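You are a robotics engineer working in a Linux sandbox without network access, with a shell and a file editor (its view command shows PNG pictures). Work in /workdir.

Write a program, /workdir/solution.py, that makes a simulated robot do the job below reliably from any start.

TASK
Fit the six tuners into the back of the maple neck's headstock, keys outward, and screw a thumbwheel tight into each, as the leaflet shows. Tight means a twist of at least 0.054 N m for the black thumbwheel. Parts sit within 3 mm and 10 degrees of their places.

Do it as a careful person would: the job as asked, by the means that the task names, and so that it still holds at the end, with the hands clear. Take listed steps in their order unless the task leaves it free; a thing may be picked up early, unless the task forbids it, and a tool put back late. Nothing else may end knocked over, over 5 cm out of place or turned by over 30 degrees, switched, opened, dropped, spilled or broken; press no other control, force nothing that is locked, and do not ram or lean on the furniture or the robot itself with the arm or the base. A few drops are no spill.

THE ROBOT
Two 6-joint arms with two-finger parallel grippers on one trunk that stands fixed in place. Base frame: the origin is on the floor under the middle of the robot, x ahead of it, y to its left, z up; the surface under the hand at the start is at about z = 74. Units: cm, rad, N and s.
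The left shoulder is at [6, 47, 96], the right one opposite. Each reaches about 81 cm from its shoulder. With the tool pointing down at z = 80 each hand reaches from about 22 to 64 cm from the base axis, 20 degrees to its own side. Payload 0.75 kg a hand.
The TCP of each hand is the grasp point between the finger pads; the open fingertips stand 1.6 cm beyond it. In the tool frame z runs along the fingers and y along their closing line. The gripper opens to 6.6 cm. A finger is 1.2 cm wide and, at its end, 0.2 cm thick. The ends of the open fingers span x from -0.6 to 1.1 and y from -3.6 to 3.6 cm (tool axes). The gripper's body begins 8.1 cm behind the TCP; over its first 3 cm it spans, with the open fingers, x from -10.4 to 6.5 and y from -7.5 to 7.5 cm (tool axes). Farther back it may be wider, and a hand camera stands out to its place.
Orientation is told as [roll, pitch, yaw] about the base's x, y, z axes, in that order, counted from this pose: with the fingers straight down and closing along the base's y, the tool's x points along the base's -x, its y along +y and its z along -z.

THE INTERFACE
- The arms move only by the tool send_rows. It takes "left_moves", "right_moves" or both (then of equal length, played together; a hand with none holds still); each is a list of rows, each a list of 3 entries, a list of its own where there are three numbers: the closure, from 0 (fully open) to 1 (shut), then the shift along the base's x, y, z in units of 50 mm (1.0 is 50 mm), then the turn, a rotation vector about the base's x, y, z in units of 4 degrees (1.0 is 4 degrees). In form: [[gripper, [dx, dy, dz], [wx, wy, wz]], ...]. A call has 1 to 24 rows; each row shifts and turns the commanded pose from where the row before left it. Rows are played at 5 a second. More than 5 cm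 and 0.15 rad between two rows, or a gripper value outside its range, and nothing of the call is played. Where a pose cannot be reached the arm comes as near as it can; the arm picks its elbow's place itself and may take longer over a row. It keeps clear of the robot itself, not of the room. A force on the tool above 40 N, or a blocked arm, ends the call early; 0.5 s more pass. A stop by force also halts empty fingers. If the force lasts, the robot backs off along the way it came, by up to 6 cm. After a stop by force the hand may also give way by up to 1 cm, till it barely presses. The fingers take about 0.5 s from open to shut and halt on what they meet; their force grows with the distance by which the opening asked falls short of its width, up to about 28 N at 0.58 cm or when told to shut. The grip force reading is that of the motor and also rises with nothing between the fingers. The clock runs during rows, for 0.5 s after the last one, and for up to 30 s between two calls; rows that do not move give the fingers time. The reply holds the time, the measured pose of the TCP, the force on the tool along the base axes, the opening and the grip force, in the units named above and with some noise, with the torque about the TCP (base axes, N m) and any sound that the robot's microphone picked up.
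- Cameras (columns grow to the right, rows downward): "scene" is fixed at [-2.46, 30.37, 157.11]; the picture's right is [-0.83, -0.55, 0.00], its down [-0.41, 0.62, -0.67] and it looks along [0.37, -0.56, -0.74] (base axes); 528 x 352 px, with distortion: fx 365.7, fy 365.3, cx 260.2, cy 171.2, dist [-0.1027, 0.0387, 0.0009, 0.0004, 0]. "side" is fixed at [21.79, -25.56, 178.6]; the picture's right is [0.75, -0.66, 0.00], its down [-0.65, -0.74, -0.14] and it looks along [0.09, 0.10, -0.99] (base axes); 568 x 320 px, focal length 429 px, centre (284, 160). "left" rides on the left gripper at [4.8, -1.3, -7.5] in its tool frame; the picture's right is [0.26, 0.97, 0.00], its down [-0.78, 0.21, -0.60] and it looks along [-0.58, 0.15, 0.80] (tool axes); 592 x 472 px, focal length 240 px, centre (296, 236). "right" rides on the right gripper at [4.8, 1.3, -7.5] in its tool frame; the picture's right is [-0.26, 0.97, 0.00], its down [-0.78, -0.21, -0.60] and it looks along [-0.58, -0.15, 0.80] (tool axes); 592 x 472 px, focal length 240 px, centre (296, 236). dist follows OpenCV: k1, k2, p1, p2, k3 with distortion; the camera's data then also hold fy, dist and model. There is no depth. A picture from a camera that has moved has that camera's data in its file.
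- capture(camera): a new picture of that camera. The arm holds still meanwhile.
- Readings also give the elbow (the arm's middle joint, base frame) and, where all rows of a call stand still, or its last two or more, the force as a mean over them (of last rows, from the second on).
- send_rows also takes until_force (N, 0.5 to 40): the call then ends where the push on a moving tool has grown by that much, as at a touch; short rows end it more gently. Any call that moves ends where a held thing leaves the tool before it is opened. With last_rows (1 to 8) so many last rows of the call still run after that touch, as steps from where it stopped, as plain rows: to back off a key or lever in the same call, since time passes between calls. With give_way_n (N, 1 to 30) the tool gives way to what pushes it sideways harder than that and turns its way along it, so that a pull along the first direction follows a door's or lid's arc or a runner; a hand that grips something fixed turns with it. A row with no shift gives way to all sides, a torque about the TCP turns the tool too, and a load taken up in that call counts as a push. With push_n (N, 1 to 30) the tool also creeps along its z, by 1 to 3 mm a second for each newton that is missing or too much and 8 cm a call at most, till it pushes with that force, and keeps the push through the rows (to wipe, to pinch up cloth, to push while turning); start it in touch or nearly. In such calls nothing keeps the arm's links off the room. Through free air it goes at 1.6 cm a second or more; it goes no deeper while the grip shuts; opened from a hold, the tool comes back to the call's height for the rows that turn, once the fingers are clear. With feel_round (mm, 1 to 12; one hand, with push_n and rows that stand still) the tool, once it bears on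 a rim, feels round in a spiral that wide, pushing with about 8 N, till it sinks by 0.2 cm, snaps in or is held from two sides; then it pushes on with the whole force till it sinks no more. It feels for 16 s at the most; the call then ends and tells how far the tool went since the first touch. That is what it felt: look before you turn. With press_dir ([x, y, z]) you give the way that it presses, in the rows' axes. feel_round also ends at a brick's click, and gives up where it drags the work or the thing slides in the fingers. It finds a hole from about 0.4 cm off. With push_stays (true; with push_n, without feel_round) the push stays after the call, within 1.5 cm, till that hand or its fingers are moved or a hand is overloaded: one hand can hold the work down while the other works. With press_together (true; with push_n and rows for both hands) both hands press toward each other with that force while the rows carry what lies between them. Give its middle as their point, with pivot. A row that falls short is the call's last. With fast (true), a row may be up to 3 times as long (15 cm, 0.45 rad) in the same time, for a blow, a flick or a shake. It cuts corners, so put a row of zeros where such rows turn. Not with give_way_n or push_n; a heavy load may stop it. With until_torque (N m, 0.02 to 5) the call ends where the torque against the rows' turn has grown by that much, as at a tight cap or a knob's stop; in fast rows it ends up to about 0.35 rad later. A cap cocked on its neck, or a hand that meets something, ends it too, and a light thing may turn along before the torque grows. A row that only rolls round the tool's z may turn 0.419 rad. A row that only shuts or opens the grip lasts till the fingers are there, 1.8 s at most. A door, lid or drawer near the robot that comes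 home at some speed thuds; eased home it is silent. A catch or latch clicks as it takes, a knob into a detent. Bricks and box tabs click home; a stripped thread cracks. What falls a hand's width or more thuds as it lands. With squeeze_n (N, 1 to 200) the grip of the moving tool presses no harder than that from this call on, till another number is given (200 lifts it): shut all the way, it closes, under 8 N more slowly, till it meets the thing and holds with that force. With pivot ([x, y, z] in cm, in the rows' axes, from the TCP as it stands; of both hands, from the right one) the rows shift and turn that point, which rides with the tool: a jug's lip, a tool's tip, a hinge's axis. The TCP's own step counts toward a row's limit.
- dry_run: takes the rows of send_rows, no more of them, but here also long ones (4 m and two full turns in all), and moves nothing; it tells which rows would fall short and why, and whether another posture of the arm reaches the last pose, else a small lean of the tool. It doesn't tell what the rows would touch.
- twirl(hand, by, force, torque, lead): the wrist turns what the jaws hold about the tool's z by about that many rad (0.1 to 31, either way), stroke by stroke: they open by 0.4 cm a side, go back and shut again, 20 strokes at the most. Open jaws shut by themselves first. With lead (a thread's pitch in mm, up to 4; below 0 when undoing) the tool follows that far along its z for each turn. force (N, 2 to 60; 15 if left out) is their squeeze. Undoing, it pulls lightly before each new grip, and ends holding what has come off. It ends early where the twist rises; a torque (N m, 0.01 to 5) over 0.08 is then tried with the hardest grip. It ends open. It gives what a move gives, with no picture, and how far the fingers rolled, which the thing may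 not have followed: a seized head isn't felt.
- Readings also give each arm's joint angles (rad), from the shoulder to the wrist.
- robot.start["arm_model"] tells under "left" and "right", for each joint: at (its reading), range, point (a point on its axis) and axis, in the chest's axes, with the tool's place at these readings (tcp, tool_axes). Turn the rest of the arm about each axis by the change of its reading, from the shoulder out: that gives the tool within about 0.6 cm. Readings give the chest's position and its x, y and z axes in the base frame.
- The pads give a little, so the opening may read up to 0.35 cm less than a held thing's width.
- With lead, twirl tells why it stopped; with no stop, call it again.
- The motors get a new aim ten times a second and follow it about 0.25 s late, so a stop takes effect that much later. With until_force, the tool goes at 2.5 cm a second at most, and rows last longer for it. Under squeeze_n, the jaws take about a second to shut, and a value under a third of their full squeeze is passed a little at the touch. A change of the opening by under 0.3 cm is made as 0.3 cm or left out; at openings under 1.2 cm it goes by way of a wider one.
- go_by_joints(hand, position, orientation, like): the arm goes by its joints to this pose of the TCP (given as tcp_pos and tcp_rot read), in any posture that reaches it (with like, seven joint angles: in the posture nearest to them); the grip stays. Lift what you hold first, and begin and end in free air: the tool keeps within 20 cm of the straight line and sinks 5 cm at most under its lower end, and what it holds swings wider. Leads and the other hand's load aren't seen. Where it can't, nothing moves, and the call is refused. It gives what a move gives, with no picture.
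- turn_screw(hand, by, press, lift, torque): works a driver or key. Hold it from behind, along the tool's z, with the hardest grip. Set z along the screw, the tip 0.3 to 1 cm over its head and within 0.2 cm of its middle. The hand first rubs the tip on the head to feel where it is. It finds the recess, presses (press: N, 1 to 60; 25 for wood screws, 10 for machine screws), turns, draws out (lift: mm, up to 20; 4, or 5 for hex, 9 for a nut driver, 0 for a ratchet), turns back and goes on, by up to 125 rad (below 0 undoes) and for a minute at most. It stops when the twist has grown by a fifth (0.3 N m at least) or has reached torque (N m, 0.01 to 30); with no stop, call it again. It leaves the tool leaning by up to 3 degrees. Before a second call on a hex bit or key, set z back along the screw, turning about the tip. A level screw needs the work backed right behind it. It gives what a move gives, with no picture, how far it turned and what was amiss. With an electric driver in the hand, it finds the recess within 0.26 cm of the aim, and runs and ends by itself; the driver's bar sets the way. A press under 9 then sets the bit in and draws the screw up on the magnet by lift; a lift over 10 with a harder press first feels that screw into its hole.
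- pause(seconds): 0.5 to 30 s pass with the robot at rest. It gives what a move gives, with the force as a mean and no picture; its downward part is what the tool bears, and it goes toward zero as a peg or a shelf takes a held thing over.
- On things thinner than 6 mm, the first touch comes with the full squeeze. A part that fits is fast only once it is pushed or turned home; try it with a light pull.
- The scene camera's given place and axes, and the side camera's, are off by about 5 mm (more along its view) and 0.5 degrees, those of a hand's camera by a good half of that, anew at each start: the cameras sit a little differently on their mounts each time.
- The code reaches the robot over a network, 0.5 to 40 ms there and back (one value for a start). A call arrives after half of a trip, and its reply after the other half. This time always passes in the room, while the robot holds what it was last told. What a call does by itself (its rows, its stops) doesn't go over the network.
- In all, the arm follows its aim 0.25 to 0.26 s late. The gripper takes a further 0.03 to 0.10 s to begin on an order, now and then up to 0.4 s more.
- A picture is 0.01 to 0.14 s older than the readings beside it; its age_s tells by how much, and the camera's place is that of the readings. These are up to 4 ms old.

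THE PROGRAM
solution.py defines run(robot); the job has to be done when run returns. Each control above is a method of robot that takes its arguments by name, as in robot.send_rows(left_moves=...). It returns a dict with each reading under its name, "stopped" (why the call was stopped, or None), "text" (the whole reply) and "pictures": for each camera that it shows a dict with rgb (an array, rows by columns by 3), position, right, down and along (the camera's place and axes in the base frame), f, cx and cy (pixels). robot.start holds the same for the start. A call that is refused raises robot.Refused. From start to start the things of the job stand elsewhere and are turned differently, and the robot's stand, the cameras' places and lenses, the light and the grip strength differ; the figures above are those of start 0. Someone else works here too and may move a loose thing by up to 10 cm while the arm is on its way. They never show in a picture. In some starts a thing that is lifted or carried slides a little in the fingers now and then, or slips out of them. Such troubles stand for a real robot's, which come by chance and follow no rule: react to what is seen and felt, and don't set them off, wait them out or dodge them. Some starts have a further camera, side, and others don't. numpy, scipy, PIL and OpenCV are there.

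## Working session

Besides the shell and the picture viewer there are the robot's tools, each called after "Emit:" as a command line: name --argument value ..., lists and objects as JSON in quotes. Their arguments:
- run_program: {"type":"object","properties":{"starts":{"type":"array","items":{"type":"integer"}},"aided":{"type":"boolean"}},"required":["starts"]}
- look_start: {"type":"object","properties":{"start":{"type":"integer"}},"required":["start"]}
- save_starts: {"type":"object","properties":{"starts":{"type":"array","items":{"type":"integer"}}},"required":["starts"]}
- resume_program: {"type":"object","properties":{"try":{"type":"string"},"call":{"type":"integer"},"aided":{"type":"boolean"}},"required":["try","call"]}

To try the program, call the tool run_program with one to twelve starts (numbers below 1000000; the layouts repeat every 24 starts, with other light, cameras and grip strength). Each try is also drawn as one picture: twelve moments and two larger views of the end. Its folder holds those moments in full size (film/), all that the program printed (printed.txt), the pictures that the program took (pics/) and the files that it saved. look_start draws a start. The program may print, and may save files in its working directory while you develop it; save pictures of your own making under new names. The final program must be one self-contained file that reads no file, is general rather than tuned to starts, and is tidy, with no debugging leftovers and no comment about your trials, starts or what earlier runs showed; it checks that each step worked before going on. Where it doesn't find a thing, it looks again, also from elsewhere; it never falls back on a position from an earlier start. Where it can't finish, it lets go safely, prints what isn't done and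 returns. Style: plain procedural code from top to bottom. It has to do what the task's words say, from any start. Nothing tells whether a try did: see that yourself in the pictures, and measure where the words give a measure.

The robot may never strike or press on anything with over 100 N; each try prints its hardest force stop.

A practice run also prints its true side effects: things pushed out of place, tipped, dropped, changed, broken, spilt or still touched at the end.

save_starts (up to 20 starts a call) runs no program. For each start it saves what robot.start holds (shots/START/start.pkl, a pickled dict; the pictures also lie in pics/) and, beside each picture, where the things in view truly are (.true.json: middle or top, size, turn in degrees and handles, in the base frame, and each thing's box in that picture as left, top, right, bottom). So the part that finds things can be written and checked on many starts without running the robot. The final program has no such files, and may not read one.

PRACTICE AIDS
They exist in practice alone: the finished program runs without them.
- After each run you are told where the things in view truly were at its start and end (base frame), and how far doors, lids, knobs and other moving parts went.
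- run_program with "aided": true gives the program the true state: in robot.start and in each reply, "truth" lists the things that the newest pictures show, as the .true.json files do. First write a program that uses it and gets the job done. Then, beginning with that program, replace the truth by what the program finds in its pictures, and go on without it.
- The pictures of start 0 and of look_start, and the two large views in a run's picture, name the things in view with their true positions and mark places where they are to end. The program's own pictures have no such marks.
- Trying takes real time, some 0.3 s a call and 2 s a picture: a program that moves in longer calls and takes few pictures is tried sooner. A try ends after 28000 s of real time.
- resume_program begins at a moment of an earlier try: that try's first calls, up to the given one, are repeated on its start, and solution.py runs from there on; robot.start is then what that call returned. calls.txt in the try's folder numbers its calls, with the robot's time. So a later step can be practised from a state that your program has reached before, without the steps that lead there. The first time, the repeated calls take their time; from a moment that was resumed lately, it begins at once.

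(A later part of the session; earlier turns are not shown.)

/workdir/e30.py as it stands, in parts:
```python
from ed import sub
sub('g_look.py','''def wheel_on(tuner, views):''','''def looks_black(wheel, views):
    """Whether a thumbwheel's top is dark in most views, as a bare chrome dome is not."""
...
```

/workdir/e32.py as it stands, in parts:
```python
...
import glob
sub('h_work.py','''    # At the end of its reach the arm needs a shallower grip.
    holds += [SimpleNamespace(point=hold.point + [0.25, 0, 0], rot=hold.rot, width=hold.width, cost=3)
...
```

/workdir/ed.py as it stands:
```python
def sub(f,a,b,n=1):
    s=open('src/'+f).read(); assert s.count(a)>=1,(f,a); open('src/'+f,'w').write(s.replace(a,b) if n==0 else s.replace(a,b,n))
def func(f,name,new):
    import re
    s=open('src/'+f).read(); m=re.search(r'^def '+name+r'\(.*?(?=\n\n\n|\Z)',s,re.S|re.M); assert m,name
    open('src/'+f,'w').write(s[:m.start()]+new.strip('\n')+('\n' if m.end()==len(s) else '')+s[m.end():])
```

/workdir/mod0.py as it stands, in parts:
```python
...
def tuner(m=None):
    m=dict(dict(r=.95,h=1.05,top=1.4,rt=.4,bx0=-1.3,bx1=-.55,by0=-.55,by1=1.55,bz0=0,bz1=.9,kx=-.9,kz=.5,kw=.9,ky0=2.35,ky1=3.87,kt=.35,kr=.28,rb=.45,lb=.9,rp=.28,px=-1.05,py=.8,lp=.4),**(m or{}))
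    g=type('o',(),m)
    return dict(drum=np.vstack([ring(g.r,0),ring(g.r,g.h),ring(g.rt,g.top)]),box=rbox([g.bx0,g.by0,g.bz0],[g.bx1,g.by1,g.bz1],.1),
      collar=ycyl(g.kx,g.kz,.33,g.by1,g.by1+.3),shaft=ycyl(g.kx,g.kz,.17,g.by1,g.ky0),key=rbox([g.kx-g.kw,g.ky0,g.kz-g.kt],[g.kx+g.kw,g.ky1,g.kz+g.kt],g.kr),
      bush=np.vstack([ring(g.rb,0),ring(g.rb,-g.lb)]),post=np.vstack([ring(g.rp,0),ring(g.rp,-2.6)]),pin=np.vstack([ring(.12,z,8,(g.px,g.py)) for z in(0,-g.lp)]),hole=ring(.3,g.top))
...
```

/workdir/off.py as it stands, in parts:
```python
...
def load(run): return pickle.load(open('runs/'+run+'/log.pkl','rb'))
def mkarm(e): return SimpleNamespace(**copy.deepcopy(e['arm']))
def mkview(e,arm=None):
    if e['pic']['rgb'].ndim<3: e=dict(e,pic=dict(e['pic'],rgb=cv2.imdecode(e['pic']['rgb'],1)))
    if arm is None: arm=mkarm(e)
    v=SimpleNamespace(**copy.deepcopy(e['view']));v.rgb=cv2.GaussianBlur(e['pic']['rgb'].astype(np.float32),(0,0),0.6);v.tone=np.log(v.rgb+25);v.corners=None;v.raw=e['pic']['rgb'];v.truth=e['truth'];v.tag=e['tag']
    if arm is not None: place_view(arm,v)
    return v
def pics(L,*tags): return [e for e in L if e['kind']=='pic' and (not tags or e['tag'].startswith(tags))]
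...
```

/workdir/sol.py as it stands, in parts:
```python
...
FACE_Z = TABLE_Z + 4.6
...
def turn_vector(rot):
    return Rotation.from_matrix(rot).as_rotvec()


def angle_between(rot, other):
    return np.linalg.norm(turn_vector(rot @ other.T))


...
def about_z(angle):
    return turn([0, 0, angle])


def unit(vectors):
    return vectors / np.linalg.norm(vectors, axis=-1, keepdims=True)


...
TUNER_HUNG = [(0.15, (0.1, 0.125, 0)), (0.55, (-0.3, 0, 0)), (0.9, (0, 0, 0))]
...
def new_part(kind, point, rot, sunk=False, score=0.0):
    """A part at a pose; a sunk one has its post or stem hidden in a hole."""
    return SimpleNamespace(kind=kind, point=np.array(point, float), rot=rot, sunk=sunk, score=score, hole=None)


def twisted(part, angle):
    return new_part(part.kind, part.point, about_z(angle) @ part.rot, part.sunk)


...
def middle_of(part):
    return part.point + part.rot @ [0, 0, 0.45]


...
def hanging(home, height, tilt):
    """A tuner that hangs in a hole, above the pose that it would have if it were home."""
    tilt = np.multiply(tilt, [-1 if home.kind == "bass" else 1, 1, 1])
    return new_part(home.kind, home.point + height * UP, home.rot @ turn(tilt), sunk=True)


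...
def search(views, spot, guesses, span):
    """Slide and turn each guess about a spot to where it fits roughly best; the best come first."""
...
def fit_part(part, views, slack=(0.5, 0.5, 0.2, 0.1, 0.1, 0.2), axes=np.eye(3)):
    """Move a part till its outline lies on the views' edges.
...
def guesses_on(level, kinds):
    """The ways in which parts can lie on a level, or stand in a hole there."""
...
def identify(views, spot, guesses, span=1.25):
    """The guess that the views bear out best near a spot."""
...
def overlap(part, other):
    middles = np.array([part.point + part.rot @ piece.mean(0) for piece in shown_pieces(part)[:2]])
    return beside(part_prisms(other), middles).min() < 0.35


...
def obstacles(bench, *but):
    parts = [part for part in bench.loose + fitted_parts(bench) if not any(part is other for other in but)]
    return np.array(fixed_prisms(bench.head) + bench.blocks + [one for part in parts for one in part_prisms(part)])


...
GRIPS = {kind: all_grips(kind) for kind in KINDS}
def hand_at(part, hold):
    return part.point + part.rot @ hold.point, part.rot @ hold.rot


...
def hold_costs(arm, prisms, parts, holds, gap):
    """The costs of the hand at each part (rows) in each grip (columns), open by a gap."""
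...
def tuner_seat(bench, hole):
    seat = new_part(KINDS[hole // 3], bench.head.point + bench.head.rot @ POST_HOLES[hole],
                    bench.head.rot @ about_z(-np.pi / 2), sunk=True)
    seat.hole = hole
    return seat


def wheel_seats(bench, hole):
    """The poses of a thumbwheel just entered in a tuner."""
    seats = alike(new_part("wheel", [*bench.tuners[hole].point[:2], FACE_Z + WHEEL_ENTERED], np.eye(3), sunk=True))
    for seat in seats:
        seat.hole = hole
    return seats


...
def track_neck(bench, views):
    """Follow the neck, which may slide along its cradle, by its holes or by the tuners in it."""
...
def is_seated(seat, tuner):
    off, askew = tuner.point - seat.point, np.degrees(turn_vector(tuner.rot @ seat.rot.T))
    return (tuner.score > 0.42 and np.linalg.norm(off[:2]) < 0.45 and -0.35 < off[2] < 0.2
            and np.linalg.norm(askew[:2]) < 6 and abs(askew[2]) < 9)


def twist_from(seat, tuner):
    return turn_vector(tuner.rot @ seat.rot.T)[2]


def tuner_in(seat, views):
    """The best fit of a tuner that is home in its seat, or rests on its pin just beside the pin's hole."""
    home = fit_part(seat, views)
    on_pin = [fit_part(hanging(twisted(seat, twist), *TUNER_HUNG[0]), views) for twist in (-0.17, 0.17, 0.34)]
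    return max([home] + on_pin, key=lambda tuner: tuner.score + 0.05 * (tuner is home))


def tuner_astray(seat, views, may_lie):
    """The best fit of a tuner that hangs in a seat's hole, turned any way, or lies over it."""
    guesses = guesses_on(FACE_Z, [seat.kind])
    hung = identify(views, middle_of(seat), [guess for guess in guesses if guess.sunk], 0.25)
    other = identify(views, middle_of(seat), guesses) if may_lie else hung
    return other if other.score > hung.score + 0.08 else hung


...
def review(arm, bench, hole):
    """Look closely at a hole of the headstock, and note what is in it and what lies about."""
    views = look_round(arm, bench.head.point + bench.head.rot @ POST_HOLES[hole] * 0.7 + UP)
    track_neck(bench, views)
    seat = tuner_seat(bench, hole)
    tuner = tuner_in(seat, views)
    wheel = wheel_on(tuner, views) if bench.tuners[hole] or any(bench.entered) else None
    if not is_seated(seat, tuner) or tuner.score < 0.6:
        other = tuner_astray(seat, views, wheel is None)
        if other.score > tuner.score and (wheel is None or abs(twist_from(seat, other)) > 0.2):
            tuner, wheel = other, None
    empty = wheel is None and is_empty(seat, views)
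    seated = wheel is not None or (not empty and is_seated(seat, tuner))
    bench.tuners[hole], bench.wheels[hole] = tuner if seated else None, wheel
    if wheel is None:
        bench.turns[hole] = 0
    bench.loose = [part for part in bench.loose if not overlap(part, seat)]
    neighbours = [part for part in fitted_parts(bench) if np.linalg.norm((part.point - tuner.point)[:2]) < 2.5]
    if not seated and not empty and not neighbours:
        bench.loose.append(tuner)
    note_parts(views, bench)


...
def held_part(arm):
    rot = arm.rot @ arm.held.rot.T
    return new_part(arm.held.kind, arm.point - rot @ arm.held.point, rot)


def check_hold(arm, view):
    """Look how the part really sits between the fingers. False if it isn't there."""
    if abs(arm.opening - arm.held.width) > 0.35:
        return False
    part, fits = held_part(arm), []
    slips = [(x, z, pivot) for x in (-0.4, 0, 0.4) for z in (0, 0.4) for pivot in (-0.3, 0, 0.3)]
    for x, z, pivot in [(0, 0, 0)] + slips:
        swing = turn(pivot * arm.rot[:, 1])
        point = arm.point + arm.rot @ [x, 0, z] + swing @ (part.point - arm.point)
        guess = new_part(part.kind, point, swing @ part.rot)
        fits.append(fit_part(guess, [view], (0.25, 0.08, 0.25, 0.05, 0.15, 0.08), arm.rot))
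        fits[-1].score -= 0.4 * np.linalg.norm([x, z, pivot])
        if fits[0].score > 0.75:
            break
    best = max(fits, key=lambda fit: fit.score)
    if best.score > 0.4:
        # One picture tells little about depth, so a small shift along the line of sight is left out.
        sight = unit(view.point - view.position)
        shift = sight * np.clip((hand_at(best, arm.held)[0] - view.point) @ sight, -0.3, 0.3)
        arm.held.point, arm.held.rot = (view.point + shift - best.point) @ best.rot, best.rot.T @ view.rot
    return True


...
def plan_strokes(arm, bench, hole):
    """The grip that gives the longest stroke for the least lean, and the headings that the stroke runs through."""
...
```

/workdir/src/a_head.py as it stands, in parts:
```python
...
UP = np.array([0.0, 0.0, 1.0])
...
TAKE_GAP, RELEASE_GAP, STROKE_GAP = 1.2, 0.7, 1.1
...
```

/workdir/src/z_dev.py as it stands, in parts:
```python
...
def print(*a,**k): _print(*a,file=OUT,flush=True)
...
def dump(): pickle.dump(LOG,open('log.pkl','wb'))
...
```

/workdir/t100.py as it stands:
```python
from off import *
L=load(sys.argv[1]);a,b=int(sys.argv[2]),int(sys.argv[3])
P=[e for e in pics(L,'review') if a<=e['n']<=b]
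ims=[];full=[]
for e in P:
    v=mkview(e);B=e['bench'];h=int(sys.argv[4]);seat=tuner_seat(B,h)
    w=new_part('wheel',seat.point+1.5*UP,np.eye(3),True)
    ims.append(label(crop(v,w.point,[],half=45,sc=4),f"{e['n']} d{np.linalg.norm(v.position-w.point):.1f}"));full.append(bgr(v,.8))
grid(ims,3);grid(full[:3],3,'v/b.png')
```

```bash
cd /workdir && cat > t114.py <<'EOF'
from off import *
import glob,os,re
from multiprocessing import Pool
def rel(seat,t): return np.r_[t.point-seat.point,np.degrees(turn_vector(t.rot@seat.rot.T)),t.score]
def one(run):
    try: L=load(run)
    except Exception as ex: return []
    P=pics(L,'review');R=[]
    holes={int(m[0]):int(m[1]) for m in re.findall(r'\[(\d+) \d+s c\d+\] review: (\d)',open(f'runs/{run}/out.txt').read())}
    M=[e for e in L if e['kind']=='mark']
    if not M: return []
    d=M[0]['d']
    for k,e in enumerate(P):
        if e['n'] not in holes or k<2: continue
        h=holes[e['n']];B=copy.deepcopy(e['bench'])
        V=[mkview(x) for x in P[k-2:k+1]]
        try: track_neck(B,V)
        except Exception as ex: continue
        seat=tuner_seat(B,h)
        c=seat.point+seat.rot@[-.4,1.45*(1 if h<3 else -1),-.6]
        T=[x for v in V for x in v.truth if x['name'].startswith(seat.kind) and np.linalg.norm((np.array(x['centre'])+d-c)[:2])<2.2]
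        W=[x for v in V for x in v.truth if x['name'].startswith('black') and np.linalg.norm((np.array(x['centre'])+d-seat.point)[:2])<.8]
        if not T: continue
        T=T[-1]
        t=fit_part(seat,V)
        hung=[fit_part(hanging(twisted(seat,y),*TUNER_HUNG[0]),V) for y in (-0.17,0.17,0.34)]
        R.append(dict(run=run,n=e['n'],h=h,x=seat.point[0],w=bool(W),true=(T['centre'][2],T['yaw'],T['tilt']),t=rel(seat,t),hung=[rel(seat,x) for x in hung],ok=[is_seated(seat,x) for x in [t]+hung]))
    return R
if __name__=='__main__':
    runs=[r.split('/')[1] for r in sorted(glob.glob('runs/04[0-9]*/log.pkl')+glob.glob('runs/05[1-3]*/log.pkl'))]
    R=sum(Pool(2).map(one,runs,1),[]);pickle.dump(R,open('seat2.pkl','wb'));print(len(runs),len(R))
EOF
time timeout 570 python3 t114.py; cat > t115.py <<'EOF'
import pickle,numpy as np
np.set_printoptions(precision=2,suppress=True,linewidth=220)
R=pickle.load(open('seat2.pkl','rb'))
def line(r):
    h=max(r['hung'],key=lambda x:x[6])
    return f"{r['run'][:3]}_{r['run'][9:]:3} {r['n']:4} h{r['h']} x{r['x']:.0f} w{r['w']:d} T{r['true'][0]:.2f} {r['true'][1]:.0f} {r['true'][2]:.0f} | z{r['t'][2]:.2f} t{np.hypot(*r['t'][3:5]):.1f} y{r['t'][5]:.1f} s{r['t'][6]:.2f} | hung z{h[2]:.2f} t{np.hypot(*h[3:5]):.1f} y{h[5]:.1f} s{h[6]:.2f} {np.int8(r['ok'])}"
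good=lambda r:r['true'][0]<78.08 and r['true'][2]<=2
for w in (0,1):
    S=[r for r in R if good(r) and r['w']==w]
    m=np.array([max(x[6] for x in r['hung'])-r['t'][6] for r in S]);print(w,len(S),np.percentile(m,[50,90,99,100]))
    for k in np.argsort(-m)[:5]: print(line(S[k]))
    print('home not ok:');[print(line(r)) for r in S if not r['ok'][0]]
print('unseated with wheel');[print(line(r)) for r in R if r['w'] and not good(r)]
EOF
python3 t115.py
```

```text
56 1512
0 293 [-0.08 -0.02 -0.01  0.05]
045_182  139 h1 x58 w0 T78.00 -88 0 | z-0.23 t0.6 y2.1 s0.54 | hung z0.05 t5.3 y2.7 s0.59 [1 0 1 0]
047_198   76 h2 x56 w0 T78.00 -88 0 | z0.00 t1.9 y1.5 s0.57 | hung z0.18 t6.0 y2.0 s0.56 [1 0 0 0]
045_178  293 h4 x52 w0 T78.00 -89 0 | z0.06 t1.8 y1.0 s0.77 | hung z0.03 t4.7 y1.4 s0.76 [1 0 1 0]
045_173  257 h4 x53 w0 T78.00 -89 0 | z0.07 t1.1 y0.7 s0.74 | hung z0.02 t5.8 y0.7 s0.73 [1 0 1 0]
047_195  278 h3 x52 w0 T78.00 -87 0 | z0.04 t2.2 y2.9 s0.85 | hung z0.02 t4.2 y3.2 s0.83 [1 0 1 0]
home not ok:
049_210   82 h2 x57 w0 T78.00 -87 0 | z0.01 t2.8 y-3.5 s0.39 | hung z0.00 t7.2 y8.0 s0.35 [0 0 0 0]
1 1169 [-0.14 -0.03 -0.01 -0.  ]
049_211 1221 h3 x52 w1 T78.00 -94 0 | z0.09 t1.3 y-4.4 s0.77 | hung z0.08 t4.3 y-4.2 s0.77 [1 1 0 0]
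049_211  891 h5 x52 w1 T78.00 -93 0 | z0.08 t0.6 y-3.3 s0.67 | hung z0.09 t3.8 y-3.2 s0.67 [1 1 0 0]
049_202 1260 h3 x52 w1 T78.00 -94 0 | z0.07 t0.5 y-4.8 s0.71 | hung z0.04 t3.4 y-4.7 s0.70 [1 1 0 0]
049_208  444 h1 x57 w1 T78.00 -88 0 | z0.02 t1.4 y1.5 s0.57 | hung z0.08 t6.0 y1.8 s0.56 [1 0 1 0]
047_198  736 h0 x56 w1 T78.00 -92 0 | z0.09 t1.4 y-1.6 s0.69 | hung z0.10 t4.0 y-1.7 s0.68 [1 1 1 0]
home not ok:
049_210  429 h2 x57 w1 T78.00 -93 0 | z-0.01 t1.5 y-2.4 s0.41 | hung z0.06 t7.8 y-6.9 s0.34 [0 0 0 0]
unseated with wheel
045_178 1555 h4 x52 w1 T78.30 -135 10 | z0.11 t0.8 y-1.1 s0.34 | hung z0.12 t10.8 y-9.6 s0.34 [0 0 0 0]
045_178 1660 h4 x52 w1 T78.30 -129 10 | z0.10 t1.7 y-0.8 s0.35 | hung z0.12 t7.9 y-10.1 s0.37 [0 0 0 0]
045_178 1729 h4 x52 w1 T78.30 -121 10 | z0.15 t0.6 y-0.3 s0.35 | hung z0.23 t11.3 y-15.5 s0.42 [0 0 0 0]
045_178 1772 h4 x52 w1 T78.40 -108 9 | z0.04 t3.5 y0.2 s0.32 | hung z0.24 t8.5 y-17.1 s0.72 [0 0 0 0]
045_182 1172 h5 x52 w1 T78.30 -135 10 | z0.17 t0.6 y-1.4 s0.45 | hung z0.28 t10.0 y-11.1 s0.46 [1 0 0 0]
045_183 1531 h3 x52 w1 T78.30 -121 10 | z0.18 t1.3 y0.8 s0.33 | hung z0.25 t9.3 y-10.5 s0.38 [0 0 0 0]
047_190  429 h2 x57 w1 T78.40 -126 9 | z-0.00 t3.4 y-0.1 s0.34 | hung z0.05 t9.9 y9.1 s0.36 [0 0 0 0]
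047_190  489 h2 x57 w1 T78.70 -174 12 | z0.00 t5.0 y-4.8 s0.39 | hung z0.25 t8.8 y19.9 s0.38 [0 0 0 0]
047_190  517 h2 x57 w1 T78.60 -170 11 | z0.02 t4.7 y-3.3 s0.39 | hung z0.25 t8.0 y17.5 s0.38 [0 0 0 0]
047_190  529 h2 x57 w1 T78.50 -141 8 | z0.01 t3.4 y-4.3 s0.37 | hung z0.12 t10.0 y-12.4 s0.37 [0 0 0 0]
047_190  597 h2 x57 w1 T78.50 -127 10 | z-0.07 t3.7 y-0.4 s0.37 | hung z0.12 t8.3 y16.9 s0.35 [0 0 0 0]
047_190  657 h2 x57 w1 T78.70 -171 10 | z0.05 t4.2 y-3.5 s0.35 | hung z0.27 t8.5 y19.5 s0.38 [0 0 0 0]
047_190  676 h2 x57 w1 T78.60 -170 11 | z-0.01 t3.2 y-2.0 s0.38 | hung z0.21 t9.0 y17.5 s0.38 [0 0 0 0]
047_192  912 h5 x51 w1 T78.40 -129 9 | z0.12 t1.1 y-2.0 s0.36 | hung z0.17 t7.6 y-12.4 s0.39 [0 0 0 0]
048_190  435 h2 x57 w1 T78.40 -126 9 | z0.02 t1.6 y1.9 s0.34 | hung z0.11 t8.3 y9.7 s0.36 [0 0 0 0]
048_190  479 h2 x57 w1 T78.40 -118 8 | z0.07 t3.3 y-3.5 s0.35 | hung z0.15 t7.4 y7.9 s0.37 [0 0 0 0]
048_190  518 h2 x57 w1 T78.40 -118 9 | z-0.07 t2.8 y-1.0 s0.39 | hung z0.12 t8.0 y-17.6 s0.45 [0 0 0 0]
049_210  514 h2 x57 w1 T78.50 -12 9 | z-0.10 t1.9 y1.1 s0.33 | hung z0.07 t10.4 y11.5 s0.31 [0 0 0 0]
049_210  541 h2 x57 w1 T78.40 -67 8 | z0.00 t0.4 y1.9 s0.36 | hung z0.03 t8.3 y23.4 s0.51 [0 0 0 0]
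real	4m32.841s
user	8m43.084s
sys	0m3.185s
```

```bash
cd /workdir && python3 - <<'EOF'
from ed import *
sub('g_look.py','''            tuner, wheel = other, None
''','''            tuner = other
    if angle_between(tuner.rot, seat.rot) > 0.17:
        wheel = None
''')
EOF
./b.sh x3; python3 names.py sol.py; cat > t116.py <<'EOF'
from off import *
import glob,os,re
from multiprocessing import Pool
def one(run):
    try: L=load(run)
    except Exception as ex: return []
    P=pics(L,'review');R=[]
    holes={int(m[0]):int(m[1]) for m in re.findall(r'\[(\d+) \d+s c\d+\] review: (\d)',open(f'runs/{run}/out.txt').read())}
    M=[e for e in L if e['kind']=='mark']
    if not M: return []
    d=M[0]['d']
    for k,e in enumerate(P):
        if e['n'] not in holes or k<2: continue
        h=holes[e['n']];B=copy.deepcopy(e['bench'])
        if not hasattr(B,'entered'): B.entered=[1 if t else 0 for t in B.turns]
        V=[mkview(x) for x in P[k-2:k+1]]
        sol.look_round=lambda *a:V;sol.note_parts=lambda *a:0
        n0=len(B.loose);sol.review(None,B,h)
        seat=tuner_seat(B,h)
        c=seat.point+seat.rot@[-.4,1.45*(1 if h<3 else -1),-.6]
        T=[x for v in V for x in v.truth if x['name'].startswith(seat.kind) and np.linalg.norm((np.array(x['centre'])+d-c)[:2])<2.6 and x['centre'][2]>77.8]
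        W=[x for v in V for x in v.truth if x['name'].startswith('black') and np.linalg.norm((np.array(x['centre'])+d-seat.point)[:2])<.8 and x['centre'][2]>79.8]
        T=T[-1] if T else None
        ts=bool(T and T['centre'][2]<78.08 and T['tilt']<=2)
        lo=B.loose[-1] if B.loose and overlap(B.loose[-1],seat) else None
        R.append(dict(run=run,n=e['n'],h=h,ts=ts,tw=bool(W) and ts,s=B.tuners[h] is not None,w=B.wheels[h] is not None,T=T and (T['centre'][2],T['yaw'],T['tilt']),W=W and (W[-1]['centre'][2],W[-1]['tilt']),lo=lo and (round(np.degrees(twist_from(seat,lo)))-90,round(np.degrees(np.arccos(lo.rot[2,2]))),round(lo.score,2))))
    return R
if __name__=='__main__':
    runs=[r.split('/')[1] for r in sorted(glob.glob('runs/04[0-9]*/log.pkl')+glob.glob('runs/05[1-3]*/log.pkl'))]
    R=sum(Pool(2).map(one,runs,1),[]);pickle.dump(R,open('rev2.pkl','wb'));print(len(runs),len(R))
    print('wrong');[print(r) for r in R if r['ts']!=r['s'] or r['tw']!=r['w']]
    print('unseated');print([(r['T'][1],r['lo']) for r in R if r['T'] and not r['ts']])
EOF
time timeout 575 python3 t116.py
```

```text
undefined set() | unused ['run']
56 1524
wrong
{'run': '047_start198', 'n': 76, 'h': 2, 'ts': True, 'tw': False, 's': False, 'w': False, 'T': (78.0, -88.0, 0), 'W': [], 'lo': (-88, 7, np.float64(0.58))}
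{'run': '049_start210', 'n': 472, 'h': 2, 'ts': True, 'tw': True, 's': False, 'w': False, 'T': (78.0, -94.0, 0), 'W': (80.0, 0), 'lo': (-188, 3, np.float64(0.49))}
unseated
[(-73.0, (-73, 10, np.float64(0.64))), (-76.0, (-71, 17, np.float64(0.57))), (-70.0, (-71, 8, np.float64(0.69))), (-55.0, (-53, 10, np.float64(0.64))), (-43.0, (-42, 11, np.float64(0.6))), (-42.0, (-42, 10, np.float64(0.68))), (-42.0, (-42, 11, np.float64(0.63))), (-42.0, (-43, 11, np.float64(0.64))), (-42.0, (-42, 11, np.float64(0.65))), (-42.0, (-43, 10, np.float64(0.65))), (16.0, (16, 9, np.float64(0.81))), (16.0, (16, 10, np.float64(0.82))), (16.0, (16, 10, np.float64(0.82))), (16.0, (16, 10, np.float64(0.82))), (16.0, (16, 10, np.float64(0.8))), (16.0, (16, 10, np.float64(0.82))), (16.0, (16, 9, np.float64(0.82))), (16.0, (16, 10, np.float64(0.81))), (-72.0, (-72, 8, np.float64(0.71))), (-45.0, (-43, 10, np.float64(0.61))), (-41.0, (-39, 2, np.float64(0.53))), (-48.0, (-43, 9, np.float64(0.66))), (-45.0, (-41, 2, np.float64(0.53))), (-42.0, (-39, 9, np.float64(0.6))), (-62.0, (-62, 2, np.float64(0.56))), (-63.0, (-61, 10, np.float64(0.62))), (-63.0, (-62, 3, np.float64(0.59))), (-135.0, (-134, 6, np.float64(0.73))), (-129.0, (-128, 6, np.float64(0.7))), (-121.0, (-120, 7, np.float64(0.75))), (-108.0, (-107, 8, np.float64(0.73))), (-147.0, (-149, 2, np.float64(0.55))), (-135.0, (-135, 7, np.float64(0.73))), (-121.0, (-120, 7, np.float64(0.77))), (-126.0, (-126, 9, np.float64(0.59))), (-174.0, (-173, 10, np.float64(0.66))), (-170.0, (-168, 11, np.float64(0.63))), (-141.0, (-141, 8, np.float64(0.66))), (-127.0, (-126, 10, np.float64(0.6))), (-171.0, (-167, 5, np.float64(0.62))), (-170.0, (-168, 11, np.float64(0.65))), (-129.0, (-129, 7, np.float64(0.73))), (-103.0, (-102, 9, np.float64(0.57))), (-100.0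, (-101, 11, np.float64(0.62))), (-100.0, (-101, 11, np.float64(0.61))), (-126.0, (-127, 9, np.float64(0.59))), (-118.0, (-119, 9, np.float64(0.62))), (-118.0, (-118, 6, np.float64(0.56))), (-12.0, (-11, 2, np.float64(0.49))), (-67.0, (-67, 8, np.float64(0.51))), (-99.0, (-100, 10, np.float64(0.64))), (-99.0, (-101, 12, np.float64(0.6))), (-99.0, (-99, 10, np.float64(0.7))), (-99.0, (-100, 10, np.float64(0.69))), (-99.0, (-100, 10, np.float64(0.68))), (-99.0, (-100, 8, np.float64(0.65))), (-100.0, (-100, 8, np.float64(0.77))), (-97.0, (-97, 9, np.float64(0.7)))]
real	5m49.522s
user	11m16.950s
sys	0m2.891s
```

```bash
cd /workdir && grep -n "^\[4[2-9][0-9] \|^\[5[0-9][0-9] " runs/049_start210/out.txt | cut -c1-180; python3 t100.py 049_start210 466 473 2; python3 - <<'EOF'
from off import *
L=load('049_start210');P=[e for e in pics(L,'review') if 466<=e['n']<=472];V=[mkview(e) for e in P];B=copy.deepcopy(P[-1]['bench'])
print(B.head.point);track_neck(B,V);print(B.head.point);seat=tuner_seat(B,2)
for t in (tuner_in(seat,V),fit_part(B.tuners[2],V),tuner_astray(seat,V,False)): print(t.point-seat.point,np.degrees(turn_vector(t.rot@seat.rot.T)),t.score)
EOF
```

```text
90:[429 817s c1] review: 2 head[53.94 -5.  ] true[array([53.89, -5.02])] n=5 t*[56.67 -0.98 78.59] y-92 t2 s0.41 |true[0.05 0.01 0.01] y-93 t0
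92:[429 817s c2] next_step: MARK 112111 turns[0.  0.  2.4 0.  0.  0. ]
93:[429 817s c0] plan_strokes: l45 [82.25  2.25]
95:[472 918s c2] review: 2 head[53.81 -4.97] true[array([53.79, -5.02])] n=6 None
96:[472 918s c2] next_step: MARK 110111 turns[0 0 0 0 0 0]
97:[474 925s c0] still_there: True 0.31
98:[484 937s c0] take: True w1.85 h-10 l54 s-2 open1.78 t[56.22 -1.18 82.16] y172 t3 s0.00 |true[ 1.51  1.98 -0.92] y-92 t1
99:[485 937s c0] check_hold: True open1.78 at[0.61 0.04 0.61] hold[ 0.14 -0.    0.85] z[-0.82  0.02 -0.58] t[56.24 -1.14 82.27] y171 t1 s0.00 |true[ 1.39  1.91 -0.96] y-92 t1
100:[489 945s c0] check_hold: True open1.78 at[0.65 0.04 0.6 ] hold[ 0.14 -0.02  0.88] z[-0.83  0.02 -0.56] t[56.61 -1.1  81.97] y-90 t2 s0.00 |true[-1.97  1.1  -0.84] y7 t1
101:[489 945s c0] carry: t*[56.51 -0.97 78.6 ] y-90 t0 s0.00 hole2 h88 l54 s-3
102:[498 968s c0] press_down: t[56.21 -1.4  79.76] y-91 t3 s0.00 |true[-1.81  1.39 -0.65] y3 t12
103:[500 987s c0] press_down: t[56.37 -1.1  79.81] y-93 t6 s0.00 |true[-1.49  1.41 -0.74] y-5 t11
104:[502 1006s c0] press_down: t[56.39 -1.05 79.81] y-93 t9 s0.00 |true[-1.43  1.35 -0.8 ] y-8 t11
105:[504 1026s c0] press_down: t[56.34 -0.84 79.93] y-91 t10 s0.00 |true[-1.36  0.99 -0.94] y-8 t9
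106:[504 1026s c0] insert: True off[-0.17  0.14  1.33] t[56.34 -0.84 79.93] y-91 t10 s0.00 |true[-1.36  0.99 -0.94] y-8 t9
107:[514 1040s c2] review: 2 head[53.81 -4.97] true[array([53.89, -5.02])] n=6 None
108:[514 1040s c3] next_step: MARK 110111 turns[0 0 0 0 0 0]
109:[514 1040s c0] plan_twist: [54.048008327272775, 2.4415290123200517, 79.73670459485636] [58.12  2.07 79.74] h40 l40 s0
110:[535 1070s c0] twist_home: t*[56.67 -1.2  79.58] y-11 t2 s0.49 |true[ 1.24 -0.09 -0.53] y-63 t9 h40 l39 s-0
111:[541 1078s c2] review: 2 head[53.81 -4.97] true[array([53.89, -5.02])] n=6 None
112:[541 1078s c2] next_step: MARK 110111 turns[0 0 0 0 0 0]
113:[541 1078s c0] plan_twist: [57.99466882059044, 2.66322609118575, 79.74346717087975] [59.38  0.91 79.74] h40 l45 s0
114:[565 1110s c0] twist_home: t*[56.81 -0.95 78.63] y-66 t4 s0.43 |true[ 0.1  -0.46 -0.12] y-89 t0 h40 l44 s-0
115:[573 1119s c1] review: 2 head[53.99 -5.02] true[array([53.89, -5.02])] n=5 t*[56.55 -0.96 78.65] y-89 t2 s0.49 |true[ 0.1   0.08 -0.04] y-89 t0
117:[573 1119s c2] next_step: MARK 112111 turns[0 0 0 0 0 0]
118:[573 1119s c0] plan_strokes: l45 [82.21  2.21]
[53.939 -5.004 78.6  ]
[53.809 -4.971 78.6  ]
[ 0.064  0.086 -0.065] [-0.234  0.109 -4.349] 0.44390791821616554
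[ 0.063  0.092 -0.064] [ 0.432  0.29  -4.632] 0.4421717596387874
[-0.155 -0.044  0.967] [ -2.833  -0.589 -98.313] 0.49067419717019367
```

View /workdir/v/a.png

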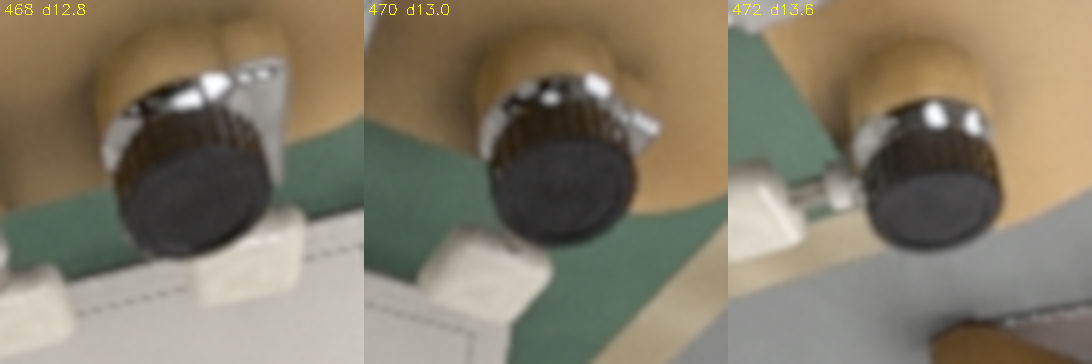

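```bash
cd /workdir && python3 - <<'EOF'
from ed import *
func('g_look.py','tuner_astray','''
def tuner_astray(seat, views, has_wheel):
    """The best fit of a tuner that hangs in a seat's hole, turned any way, or lies over it."""
    if has_wheel:
        return identify(views, middle_of(seat), [hanging(seat, *TUNER_HUNG[0])], 0.25)
    guesses = guesses_on(FACE_Z, [seat.kind])
    hung = identify(views, middle_of(seat), [guess for guess in guesses if guess.sunk], 0.25)
    other = identify(views, middle_of(seat), guesses)
    return other if other.score > hung.score + 0.08 else hung
''')
sub('g_look.py','''        other = tuner_astray(seat, views, wheel is None)
        if other.score > tuner.score and (wheel is None or abs(twist_from(seat, other)) > 0.2):
            tuner = other
''','''        other = tuner_astray(seat, views, wheel is not None)
        tuner = other if other.score > tuner.score + 0.04 else tuner
''')
EOF
./b.sh x3; python3 names.py sol.py; time timeout 575 python3 t116.py | sed 's/np.float64//g'
```

```text
undefined set() | unused ['run']
56 1524
wrong
unseated
[(-73.0, (-73, 11, (0.6))), (-76.0, (-71, 17, (0.57))), (-70.0, (-71, 8, (0.69))), (-55.0, (-53, 10, (0.64))), (-43.0, (-42, 11, (0.6))), (-42.0, (-42, 10, (0.68))), (-42.0, (-42, 11, (0.63))), (-42.0, (-43, 11, (0.64))), (-42.0, (-42, 11, (0.65))), (-42.0, (-43, 10, (0.65))), (16.0, (16, 9, (0.81))), (16.0, (16, 10, (0.82))), (16.0, (16, 10, (0.82))), (16.0, (16, 10, (0.82))), (16.0, (16, 10, (0.8))), (16.0, (16, 10, (0.82))), (16.0, (16, 9, (0.82))), (16.0, (16, 10, (0.81))), (-72.0, (-72, 8, (0.71))), (-45.0, (-43, 10, (0.61))), (-41.0, (-39, 2, (0.53))), (-48.0, (-43, 9, (0.66))), (-45.0, (-41, 2, (0.53))), (-42.0, (-39, 9, (0.6))), (-62.0, (-62, 2, (0.56))), (-63.0, (-61, 10, (0.62))),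 (-63.0, (-62, 3, (0.59))), (-135.0, (-134, 6, (0.73))), (-129.0, (-128, 6, (0.7))), (-121.0, (-120, 7, (0.75))), (-108.0, (-107, 8, (0.72))), (-147.0, (-149, 2, (0.55))), (-135.0, (-135, 7, (0.73))), (-121.0, (-120, 7, (0.77))), (-126.0, (-126, 9, (0.59))), (-174.0, (-173, 10, (0.66))), (-170.0, (-168, 11, (0.63))), (-141.0, (-141, 8, (0.66))), (-127.0, (-126, 10, (0.6))), (-171.0, (-169, 9, (0.6))), (-170.0, (-168, 11, (0.64))), (-129.0, (-123, 7, (0.57))), (-103.0, (-102, 9, (0.57))), (-100.0, (-101, 10, (0.62))), (-100.0, (-101, 11, (0.61))), (-126.0, (-127, 9, (0.59))), (-118.0, (-119, 9, (0.62))), (-118.0, (-118, 6, (0.56))), (-12.0, (-11, 2, (0.49))), (-67.0, (-67, 8, (0.51))), (-99.0, (-101, 12, (0.62))), (-99.0, (-101, 11, (0.6))), (-99.0, (-99, 10, (0.7))), (-99.0, (-100, 10, (0.69))), (-99.0, (-100, 10, (0.68))), (-99.0, (-100, 8, (0.63))), (-100.0, (-100, 8, (0.77))), (-97.0, (-97, 9, (0.7)))]
real	6m18.374s
user	12m2.022s
sys	0m3.049s
```

```bash
cd /workdir && cp -r src src_v10 && cat > t117.py <<'EOF'
from off import *
import glob
for f in sorted(glob.glob('runs/0[45]*/log.pkl')):
    run=f.split('/')[1];s=int(run.split('start')[1])
    if s%24 not in (2,7) or run[:3] in('052','054','055','056','057','058','059','041','042','043','044'): continue
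    L=load(run);M=[e for e in L if e['kind']=='mark']
    M=[e for e in M if all(e['bench'].tuners)]
    if not M: continue
    e=M[0];arm=mkarm(e);B=copy.deepcopy(e['bench'])
    if not hasattr(B,'entered'): B.entered=[0]*6
    out=[]
    t0=B.tuners[2].point.copy();h0=B.head.point.copy()
    B.tuners[2].point=tuner_seat(B,2).point;t0=B.tuners[2].point.copy()
    for d in (0,.2,.4,.6,.8):
        sh=d*unit((t0-arm.shoulder)*[1,1,0]);B.tuners[2].point=t0+sh;B.head.point=h0+sh
        c=hold_costs(arm,obstacles(B),wheel_seats(B,2),GRIPS['wheel'],RELEASE_GAP).min()
        B.wheels[2]=new_part('wheel',t0+sh+1.6*UP,np.eye(3),True);p=plan_strokes(arm,B,2);B.wheels[2]=None
        out.append(f"{c:.0f}/{p and p[1][0]-p[1][-1]:}"[:8])
    print(run,s%24,t0[:2],(arm.joint_error*1000).round(),out)
EOF
python3 t117.py
```

```text
040_start146 2 [67.526 -0.834] [ -8.   9. -18.  26.   0.  27.] ['7/20.0', '7/20.0', '10/10.0', '15/10.0', '26/None']
045_start170 2 [67.444 -0.959] [ -9.   7. -14.  26.  -1.  25.] ['6/20.0', '7/20.0', '8/20.0', '12/10.0', '19/None']
046_start175 7 [66.863 -0.948] [  4.   6.  -7. -13.  19.  48.] ['5/25.0', '6/20.0', '6/20.0', '7/20.0', '7/20.0']
047_start194 2 [67.368 -0.703] [ -6.   9. -18.  26.   1.  25.] ['7/20.0', '7/20.0', '9/20.0', '15/10.0', '21/None']
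047_start199 7 [66.89  -0.968] [  3.   5.  -7. -14.  19.  47.] ['5/25.0', '6/25.0', '6/20.0', '7/20.0', '8/20.0']
051_start218 2 [67.261 -0.666] [ -6.   9. -18.  26.   0.  25.] ['7/20.0', '7/20.0', '8/20.0', '13/10.0', '19/None']
053_start242 2 [67.4   -0.781] [ -6.   9. -17.  26.   1.  24.] ['7/20.0', '7/20.0', '9/20.0', '14/10.0', '20/None']
053_start247 7 [66.949 -1.114] [  3.   5.  -7. -14.  19.  50.] ['5/25.0', '6/20.0', '6/20.0', '7/20.0', '8/20.0']
053_start266 2 [67.392 -0.8  ] [ -7.   8. -16.  26.   0.  26.] ['7/20.0', '7/20.0', '9/20.0', '14/10.0', '20/None']
053_start271 7 [66.943 -0.952] [  4.   5.  -6. -14.  18.  46.] ['5/25.0', '6/20.0', '7/20.0', '7/20.0', '9/20.0']
053_start290 2 [67.514 -0.869] [ -8.   9. -16.  26.   0.  26.] ['7/20.0', '7/20.0', '10/20.0', '16/10.0', '22/None']
053_start314 2 [67.403 -0.907] [ -9.  10. -17.  26.  -1.  26.] ['6/20.0', '7/20.0', '8/20.0', '12/10.0', '18/10.0']
```

```bash
cd /workdir && cat > t118.py <<'EOF'
import re,glob,numpy as np
R=[]
for f in sorted(glob.glob('runs/04[5-9]*/out.txt')+glob.glob('runs/05[1-3]*/out.txt')):
    row=None
    for l in open(f):
        m=re.search(r'take: True w([\d.]+) h(-?\d+) l(\d+)( flip)? .* t(\d+) s\S+ \|true.* t(\d+)',l)
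        if m: row=dict(run=f[5:8]+f.split('start')[1][:-8],l=int(m[3]),t0=int(m[5]),T0=int(m[6]),ch=[]) if m[1]=='1.8' and not m[4] else None
        if not row: continue
        m=re.search(r'check_hold: True.* z\[\s*(\S+)\s+(\S+)\s+(\S+)\s*\].* t(\d+) s\S+ \|true.* t(\d+)',l)
        if m: row['ch'].append((round(np.degrees(np.arctan2(-float(m[1]),-float(m[3])))),int(m[5])))
        m=re.search(r'carry: w(\*?).*?(hole\d)? h(-?\d+) l(\d+)',l)
        if m: row['to']=m[2];row['lean']=int(m[4])
        m=re.search(r'insert: (\w+) .*\|true.* t(\d+)',l)
        if m: row['ins']=(m[1],int(m[2]));R.append(row);row=None
        if row and 'lay_down' in l: row['ins']=('lay',0);R.append(row);row=None
U=[r for r in R if r['T0']<6 and r['ch']]
print(len(R),len(U))
for a,b in((0,20),(20,35),(35,45),(45,50),(50,55),(55,58),(58,70)):
    S=[r for r in U if a<=r['l']<b]
    if S: d=np.array([r['ch'][-1][0]-r['l'] for r in S]);t=np.array([r['ch'][-1][1] for r in S]);print(a,b,len(S),'d',np.percentile(d,[0,10,50,90,100]),'true tilt',np.percentile(t,[50,90,100]),'fail',sum(r['ins'][0]!='True' for r in S))
for r in U:
    if r['l']>=54: print(r)
EOF
python3 t118.py | cut -c1-170
```

```text
235 211
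0 20 45 d [-4. -3.  0.  3.  5.] true tilt [2. 4. 5.] fail 6
20 35 100 d [-5. -4. -1.  1.  2.] true tilt [2. 3. 5.] fail 7
35 45 31 d [-5. -4. -3. -2.  0.] true tilt [2. 3. 5.] fail 2
45 50 13 d [-5.  -4.  -4.  -1.2 12. ] true tilt [4. 6. 8.] fail 2
50 55 3 d [-4.  -4.  -4.  -2.4 -2. ] true tilt [ 6.  42.8 52. ] fail 1
55 58 8 d [-6.  -6.  -5.   3.3  4. ] true tilt [ 6.  52.3 53. ] fail 5
58 70 11 d [-5. -5. -4.  1.  1.] true tilt [52. 55. 55.] fail 8
{'run': '045170', 'l': 58, 't0': 3, 'T0': 2, 'ch': [(61, 2), (59, 2)], 'to': 'hole2', 'lean': 61, 'ins': ('True', 0)}
{'run': '047194', 'l': 59, 't0': 1, 'T0': 1, 'ch': [(56, 1), (55, 52)], 'to': None, 'lean': 7, 'ins': ('lay', 0)}
{'run': '047194', 'l': 59, 't0': 2, 'T0': 2, 'ch': [(52, 2), (55, 55)], 'to': None, 'lean': 3, 'ins': ('lay', 0)}
{'run': '047194', 'l': 60, 't0': 1, 'T0': 1, 'ch': [(57, 1), (56, 3)], 'to': 'hole2', 'lean': 57, 'ins': ('False', 3)}
{'run': '047199', 'l': 55, 't0': 2, 'T0': 1, 'ch': [(55, 1), (51, 0), (49, 53)], 'to': None, 'lean': 2, 'ins': ('lay', 0)}
{'run': '051218', 'l': 58, 't0': 3, 'T0': 1, 'ch': [(59, 1), (59, 2)], 'to': 'hole2', 'lean': 59, 'ins': ('True', 1)}
{'run': '051218', 'l': 59, 't0': 4, 'T0': 1, 'ch': [(59, 1), (59, 3)], 'to': 'hole2', 'lean': 59, 'ins': ('False', 2)}
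{'run': '051218', 'l': 57, 't0': 4, 'T0': 1, 'ch': [(61, 1), (60, 4)], 'to': 'hole2', 'lean': 61, 'ins': ('False', 3)}
{'run': '051218', 'l': 57, 't0': 4, 'T0': 1, 'ch': [(60, 1), (61, 4)], 'to': 'hole2', 'lean': 60, 'ins': ('False', 5)}
{'run': '051218', 'l': 57, 't0': 4, 'T0': 2, 'ch': [(53, 2), (52, 52)], 'to': None, 'lean': 4, 'ins': ('lay', 0)}
{'run': '053242', 'l': 59, 't0': 2, 'T0': 1, 'ch': [(55, 1), (54, 3), (54, 54)], 'to': None, 'lean': 5, 'ins': ('lay', 0)}
{'run': '053242', 'l': 55, 't0': 2, 'T0': 5, 'ch': [(53, 5), (50, 6)], 'to': 'hole1', 'lean': 52, 'ins': ('True', 0)}
{'run': '053266', 'l': 59, 't0': 2, 'T0': 1, 'ch': [(57, 1), (55, 3), (55, 53)], 'to': None, 'lean': 6, 'ins': ('lay', 0)}
{'run': '053266', 'l': 55, 't0': 1, 'T0': 3, 'ch': [(49, 3), (49, 6)], 'to': 'hole1', 'lean': 49, 'ins': ('True', 1)}
{'run': '053271', 'l': 55, 't0': 1, 'T0': 1, 'ch': [(51, 1), (50, 52)], 'to': None, 'lean': 2, 'ins': ('lay', 0)}
{'run': '053290', 'l': 59, 't0': 2, 'T0': 1, 'ch': [(56, 1), (54, 3), (54, 53)], 'to': None, 'lean': 5, 'ins': ('lay', 0)}
{'run': '053290', 'l': 60, 't0': 2, 'T0': 2, 'ch': [(53, 2), (55, 55)], 'to': None, 'lean': 4, 'ins': ('lay', 0)}
{'run': '053314', 'l': 59, 't0': 2, 'T0': 0, 'ch': [(57, 0), (57, 3)], 'to': 'hole2', 'lean': 57, 'ins': ('True', 0)}
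{'run': '053314', 'l': 55, 't0': 1, 'T0': 1, 'ch': [(53, 1), (52, 2)], 'to': 'hole1', 'lean': 53, 'ins': ('True', 0)}
```

```bash
cd /workdir && cat > t119.py <<'EOF'
from off import *
import glob
from multiprocessing import Pool
def one(run):
    L=load(run);R=[];M=[e for e in L if e['kind']=='mark']
    if not M: return []
    first=True
    for k,e in enumerate(L):
        if e['arm']['held'] is None: first=True
        if e['kind']!='pic' or e['tag']!='carry' or e['arm']['held'] is None or e['arm']['held'].kind!='wheel' or e['arm']['held'].width<1: continue
        if not first: continue
        first=False
        arm=mkarm(e);v=mkview(e);part=held_part(arm)
        T=[t for t in e['truth'] if t['name'].startswith('black')]
        if not T: continue
        T=min(T,key=lambda t:np.linalg.norm(t['centre']-part.point))
        if T['tilt']>8 or np.linalg.norm(T['centre']-part.point)>1.5 or arm.rot[2,0]>.05: continue
        a=fit_part(part,[v],(0.25, 0.08, 0.25, 0.05, 0.15, 0.08), arm.rot)
        b=fit_part(new_part('wheel',a.point,part.rot),[v],(0.25, 0.08, 0.25, 0.01, 0.01, 0.01), arm.rot)
        h=np.arctan2(arm.rot[1,2],arm.rot[0,2]) if arm.rot[2,2]>-.99 else np.arctan2(-arm.rot[1,0],-arm.rot[0,0]);A=about_z(h)
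        tip=lambda p:(p.point+p.rot@[0,0,-.8]-part.point-part.rot@[0,0,-.8])@A
        def eff(p):
            sight=unit(v.point-v.position);s=sight*np.clip((hand_at(p,arm.held)[0]-v.point)@sight,-.3,.3)
            return new_part('wheel',p.point-s,p.rot)
        R.append(np.r_[np.degrees(np.arccos(-arm.rot[2,2])),np.degrees(turn_vector(a.rot@part.rot.T)@A)[1],tip(eff(a)),tip(eff(b)),a.score,b.score,(T['centre']+M[0]['d']-part.point)@A,T['tilt']])
    return R
if __name__=='__main__':
    runs=[r.split('/')[1] for r in sorted(glob.glob('runs/04[579]*/log.pkl')+glob.glob('runs/05[1-3]*/log.pkl'))]
    R=np.array(sum(Pool(2).map(one,runs,1),[]))
    np.set_printoptions(precision=2)
    for a,b in((0,20),(20,35),(35,45),(45,54),(54,70)):
        S=R[(R[:,0]>=a)&(R[:,0]<b)];print(a,b,len(S));print(S.mean(0));print(S.std(0))
EOF
python3 t119.py
```

```text
0 20 55
[15.63 -1.35  0.04 -0.    0.01  0.01 -0.    0.01  0.94  0.92  0.    0.03  0.09  0.95]
[4.43 1.86 0.06 0.01 0.04 0.05 0.01 0.05 0.03 0.04 0.1  0.08 0.08 1.  ]
20 35 91
[27.76 -0.64  0.02  0.    0.01  0.    0.    0.    0.89  0.89 -0.02  0.01  0.1   0.93]
[4.18 1.66 0.05 0.02 0.04 0.03 0.02 0.04 0.04 0.05 0.1  0.08 0.08 0.97]
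35 45 31
[40.09 -2.05  0.05 -0.01  0.01  0.   -0.    0.    0.9   0.88 -0.08 -0.01  0.1   1.26]
[3.23 1.87 0.04 0.02 0.05 0.02 0.02 0.05 0.04 0.06 0.15 0.16 0.07 0.98]
45 54 12
[48.61 -1.59  0.03 -0.01 -0.01 -0.   -0.01 -0.01  0.87  0.82 -0.12 -0.01  0.1   1.17]
[2.94 3.57 0.09 0.03 0.04 0.02 0.02 0.07 0.06 0.08 0.18 0.2  0.06 1.4 ]
54 70 18
[57.36 -2.97  0.06  0.   -0.03 -0.    0.01 -0.06  0.89  0.85 -0.05  0.06  0.05  1.28]
[1.84 2.54 0.06 0.02 0.05 0.01 0.02 0.06 0.05 0.05 0.17 0.2  0.06 0.65]
```

```bash
cd /workdir && python3 - <<'EOF'
from ed import *
sub('h_work.py','''    best = max(fits, key=lambda fit: fit.score)
    if best.score > 0.4:
        # One picture tells little about depth, so a small shift along the line of sight is left out.
''','''    best = max(fits, key=lambda fit: fit.score)
    # One picture tells little about a thumbwheel's tilt or about depth, so small changes in these are left out.
    if part.kind == "wheel" and best.rot[:, 2] @ part.rot[:, 2] > 0.99:
        guess = new_part(part.kind, best.point, part.rot)
        best = fit_part(guess, [view], (0.25, 0.08, 0.25, 0.01, 0.01, 0.01), arm.rot)
    if best.score > 0.4:
''')
EOF
./b.sh x3; python3 names.py sol.py; awk 'length>120' sol.py
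```

```text
undefined set() | unused ['run']
```

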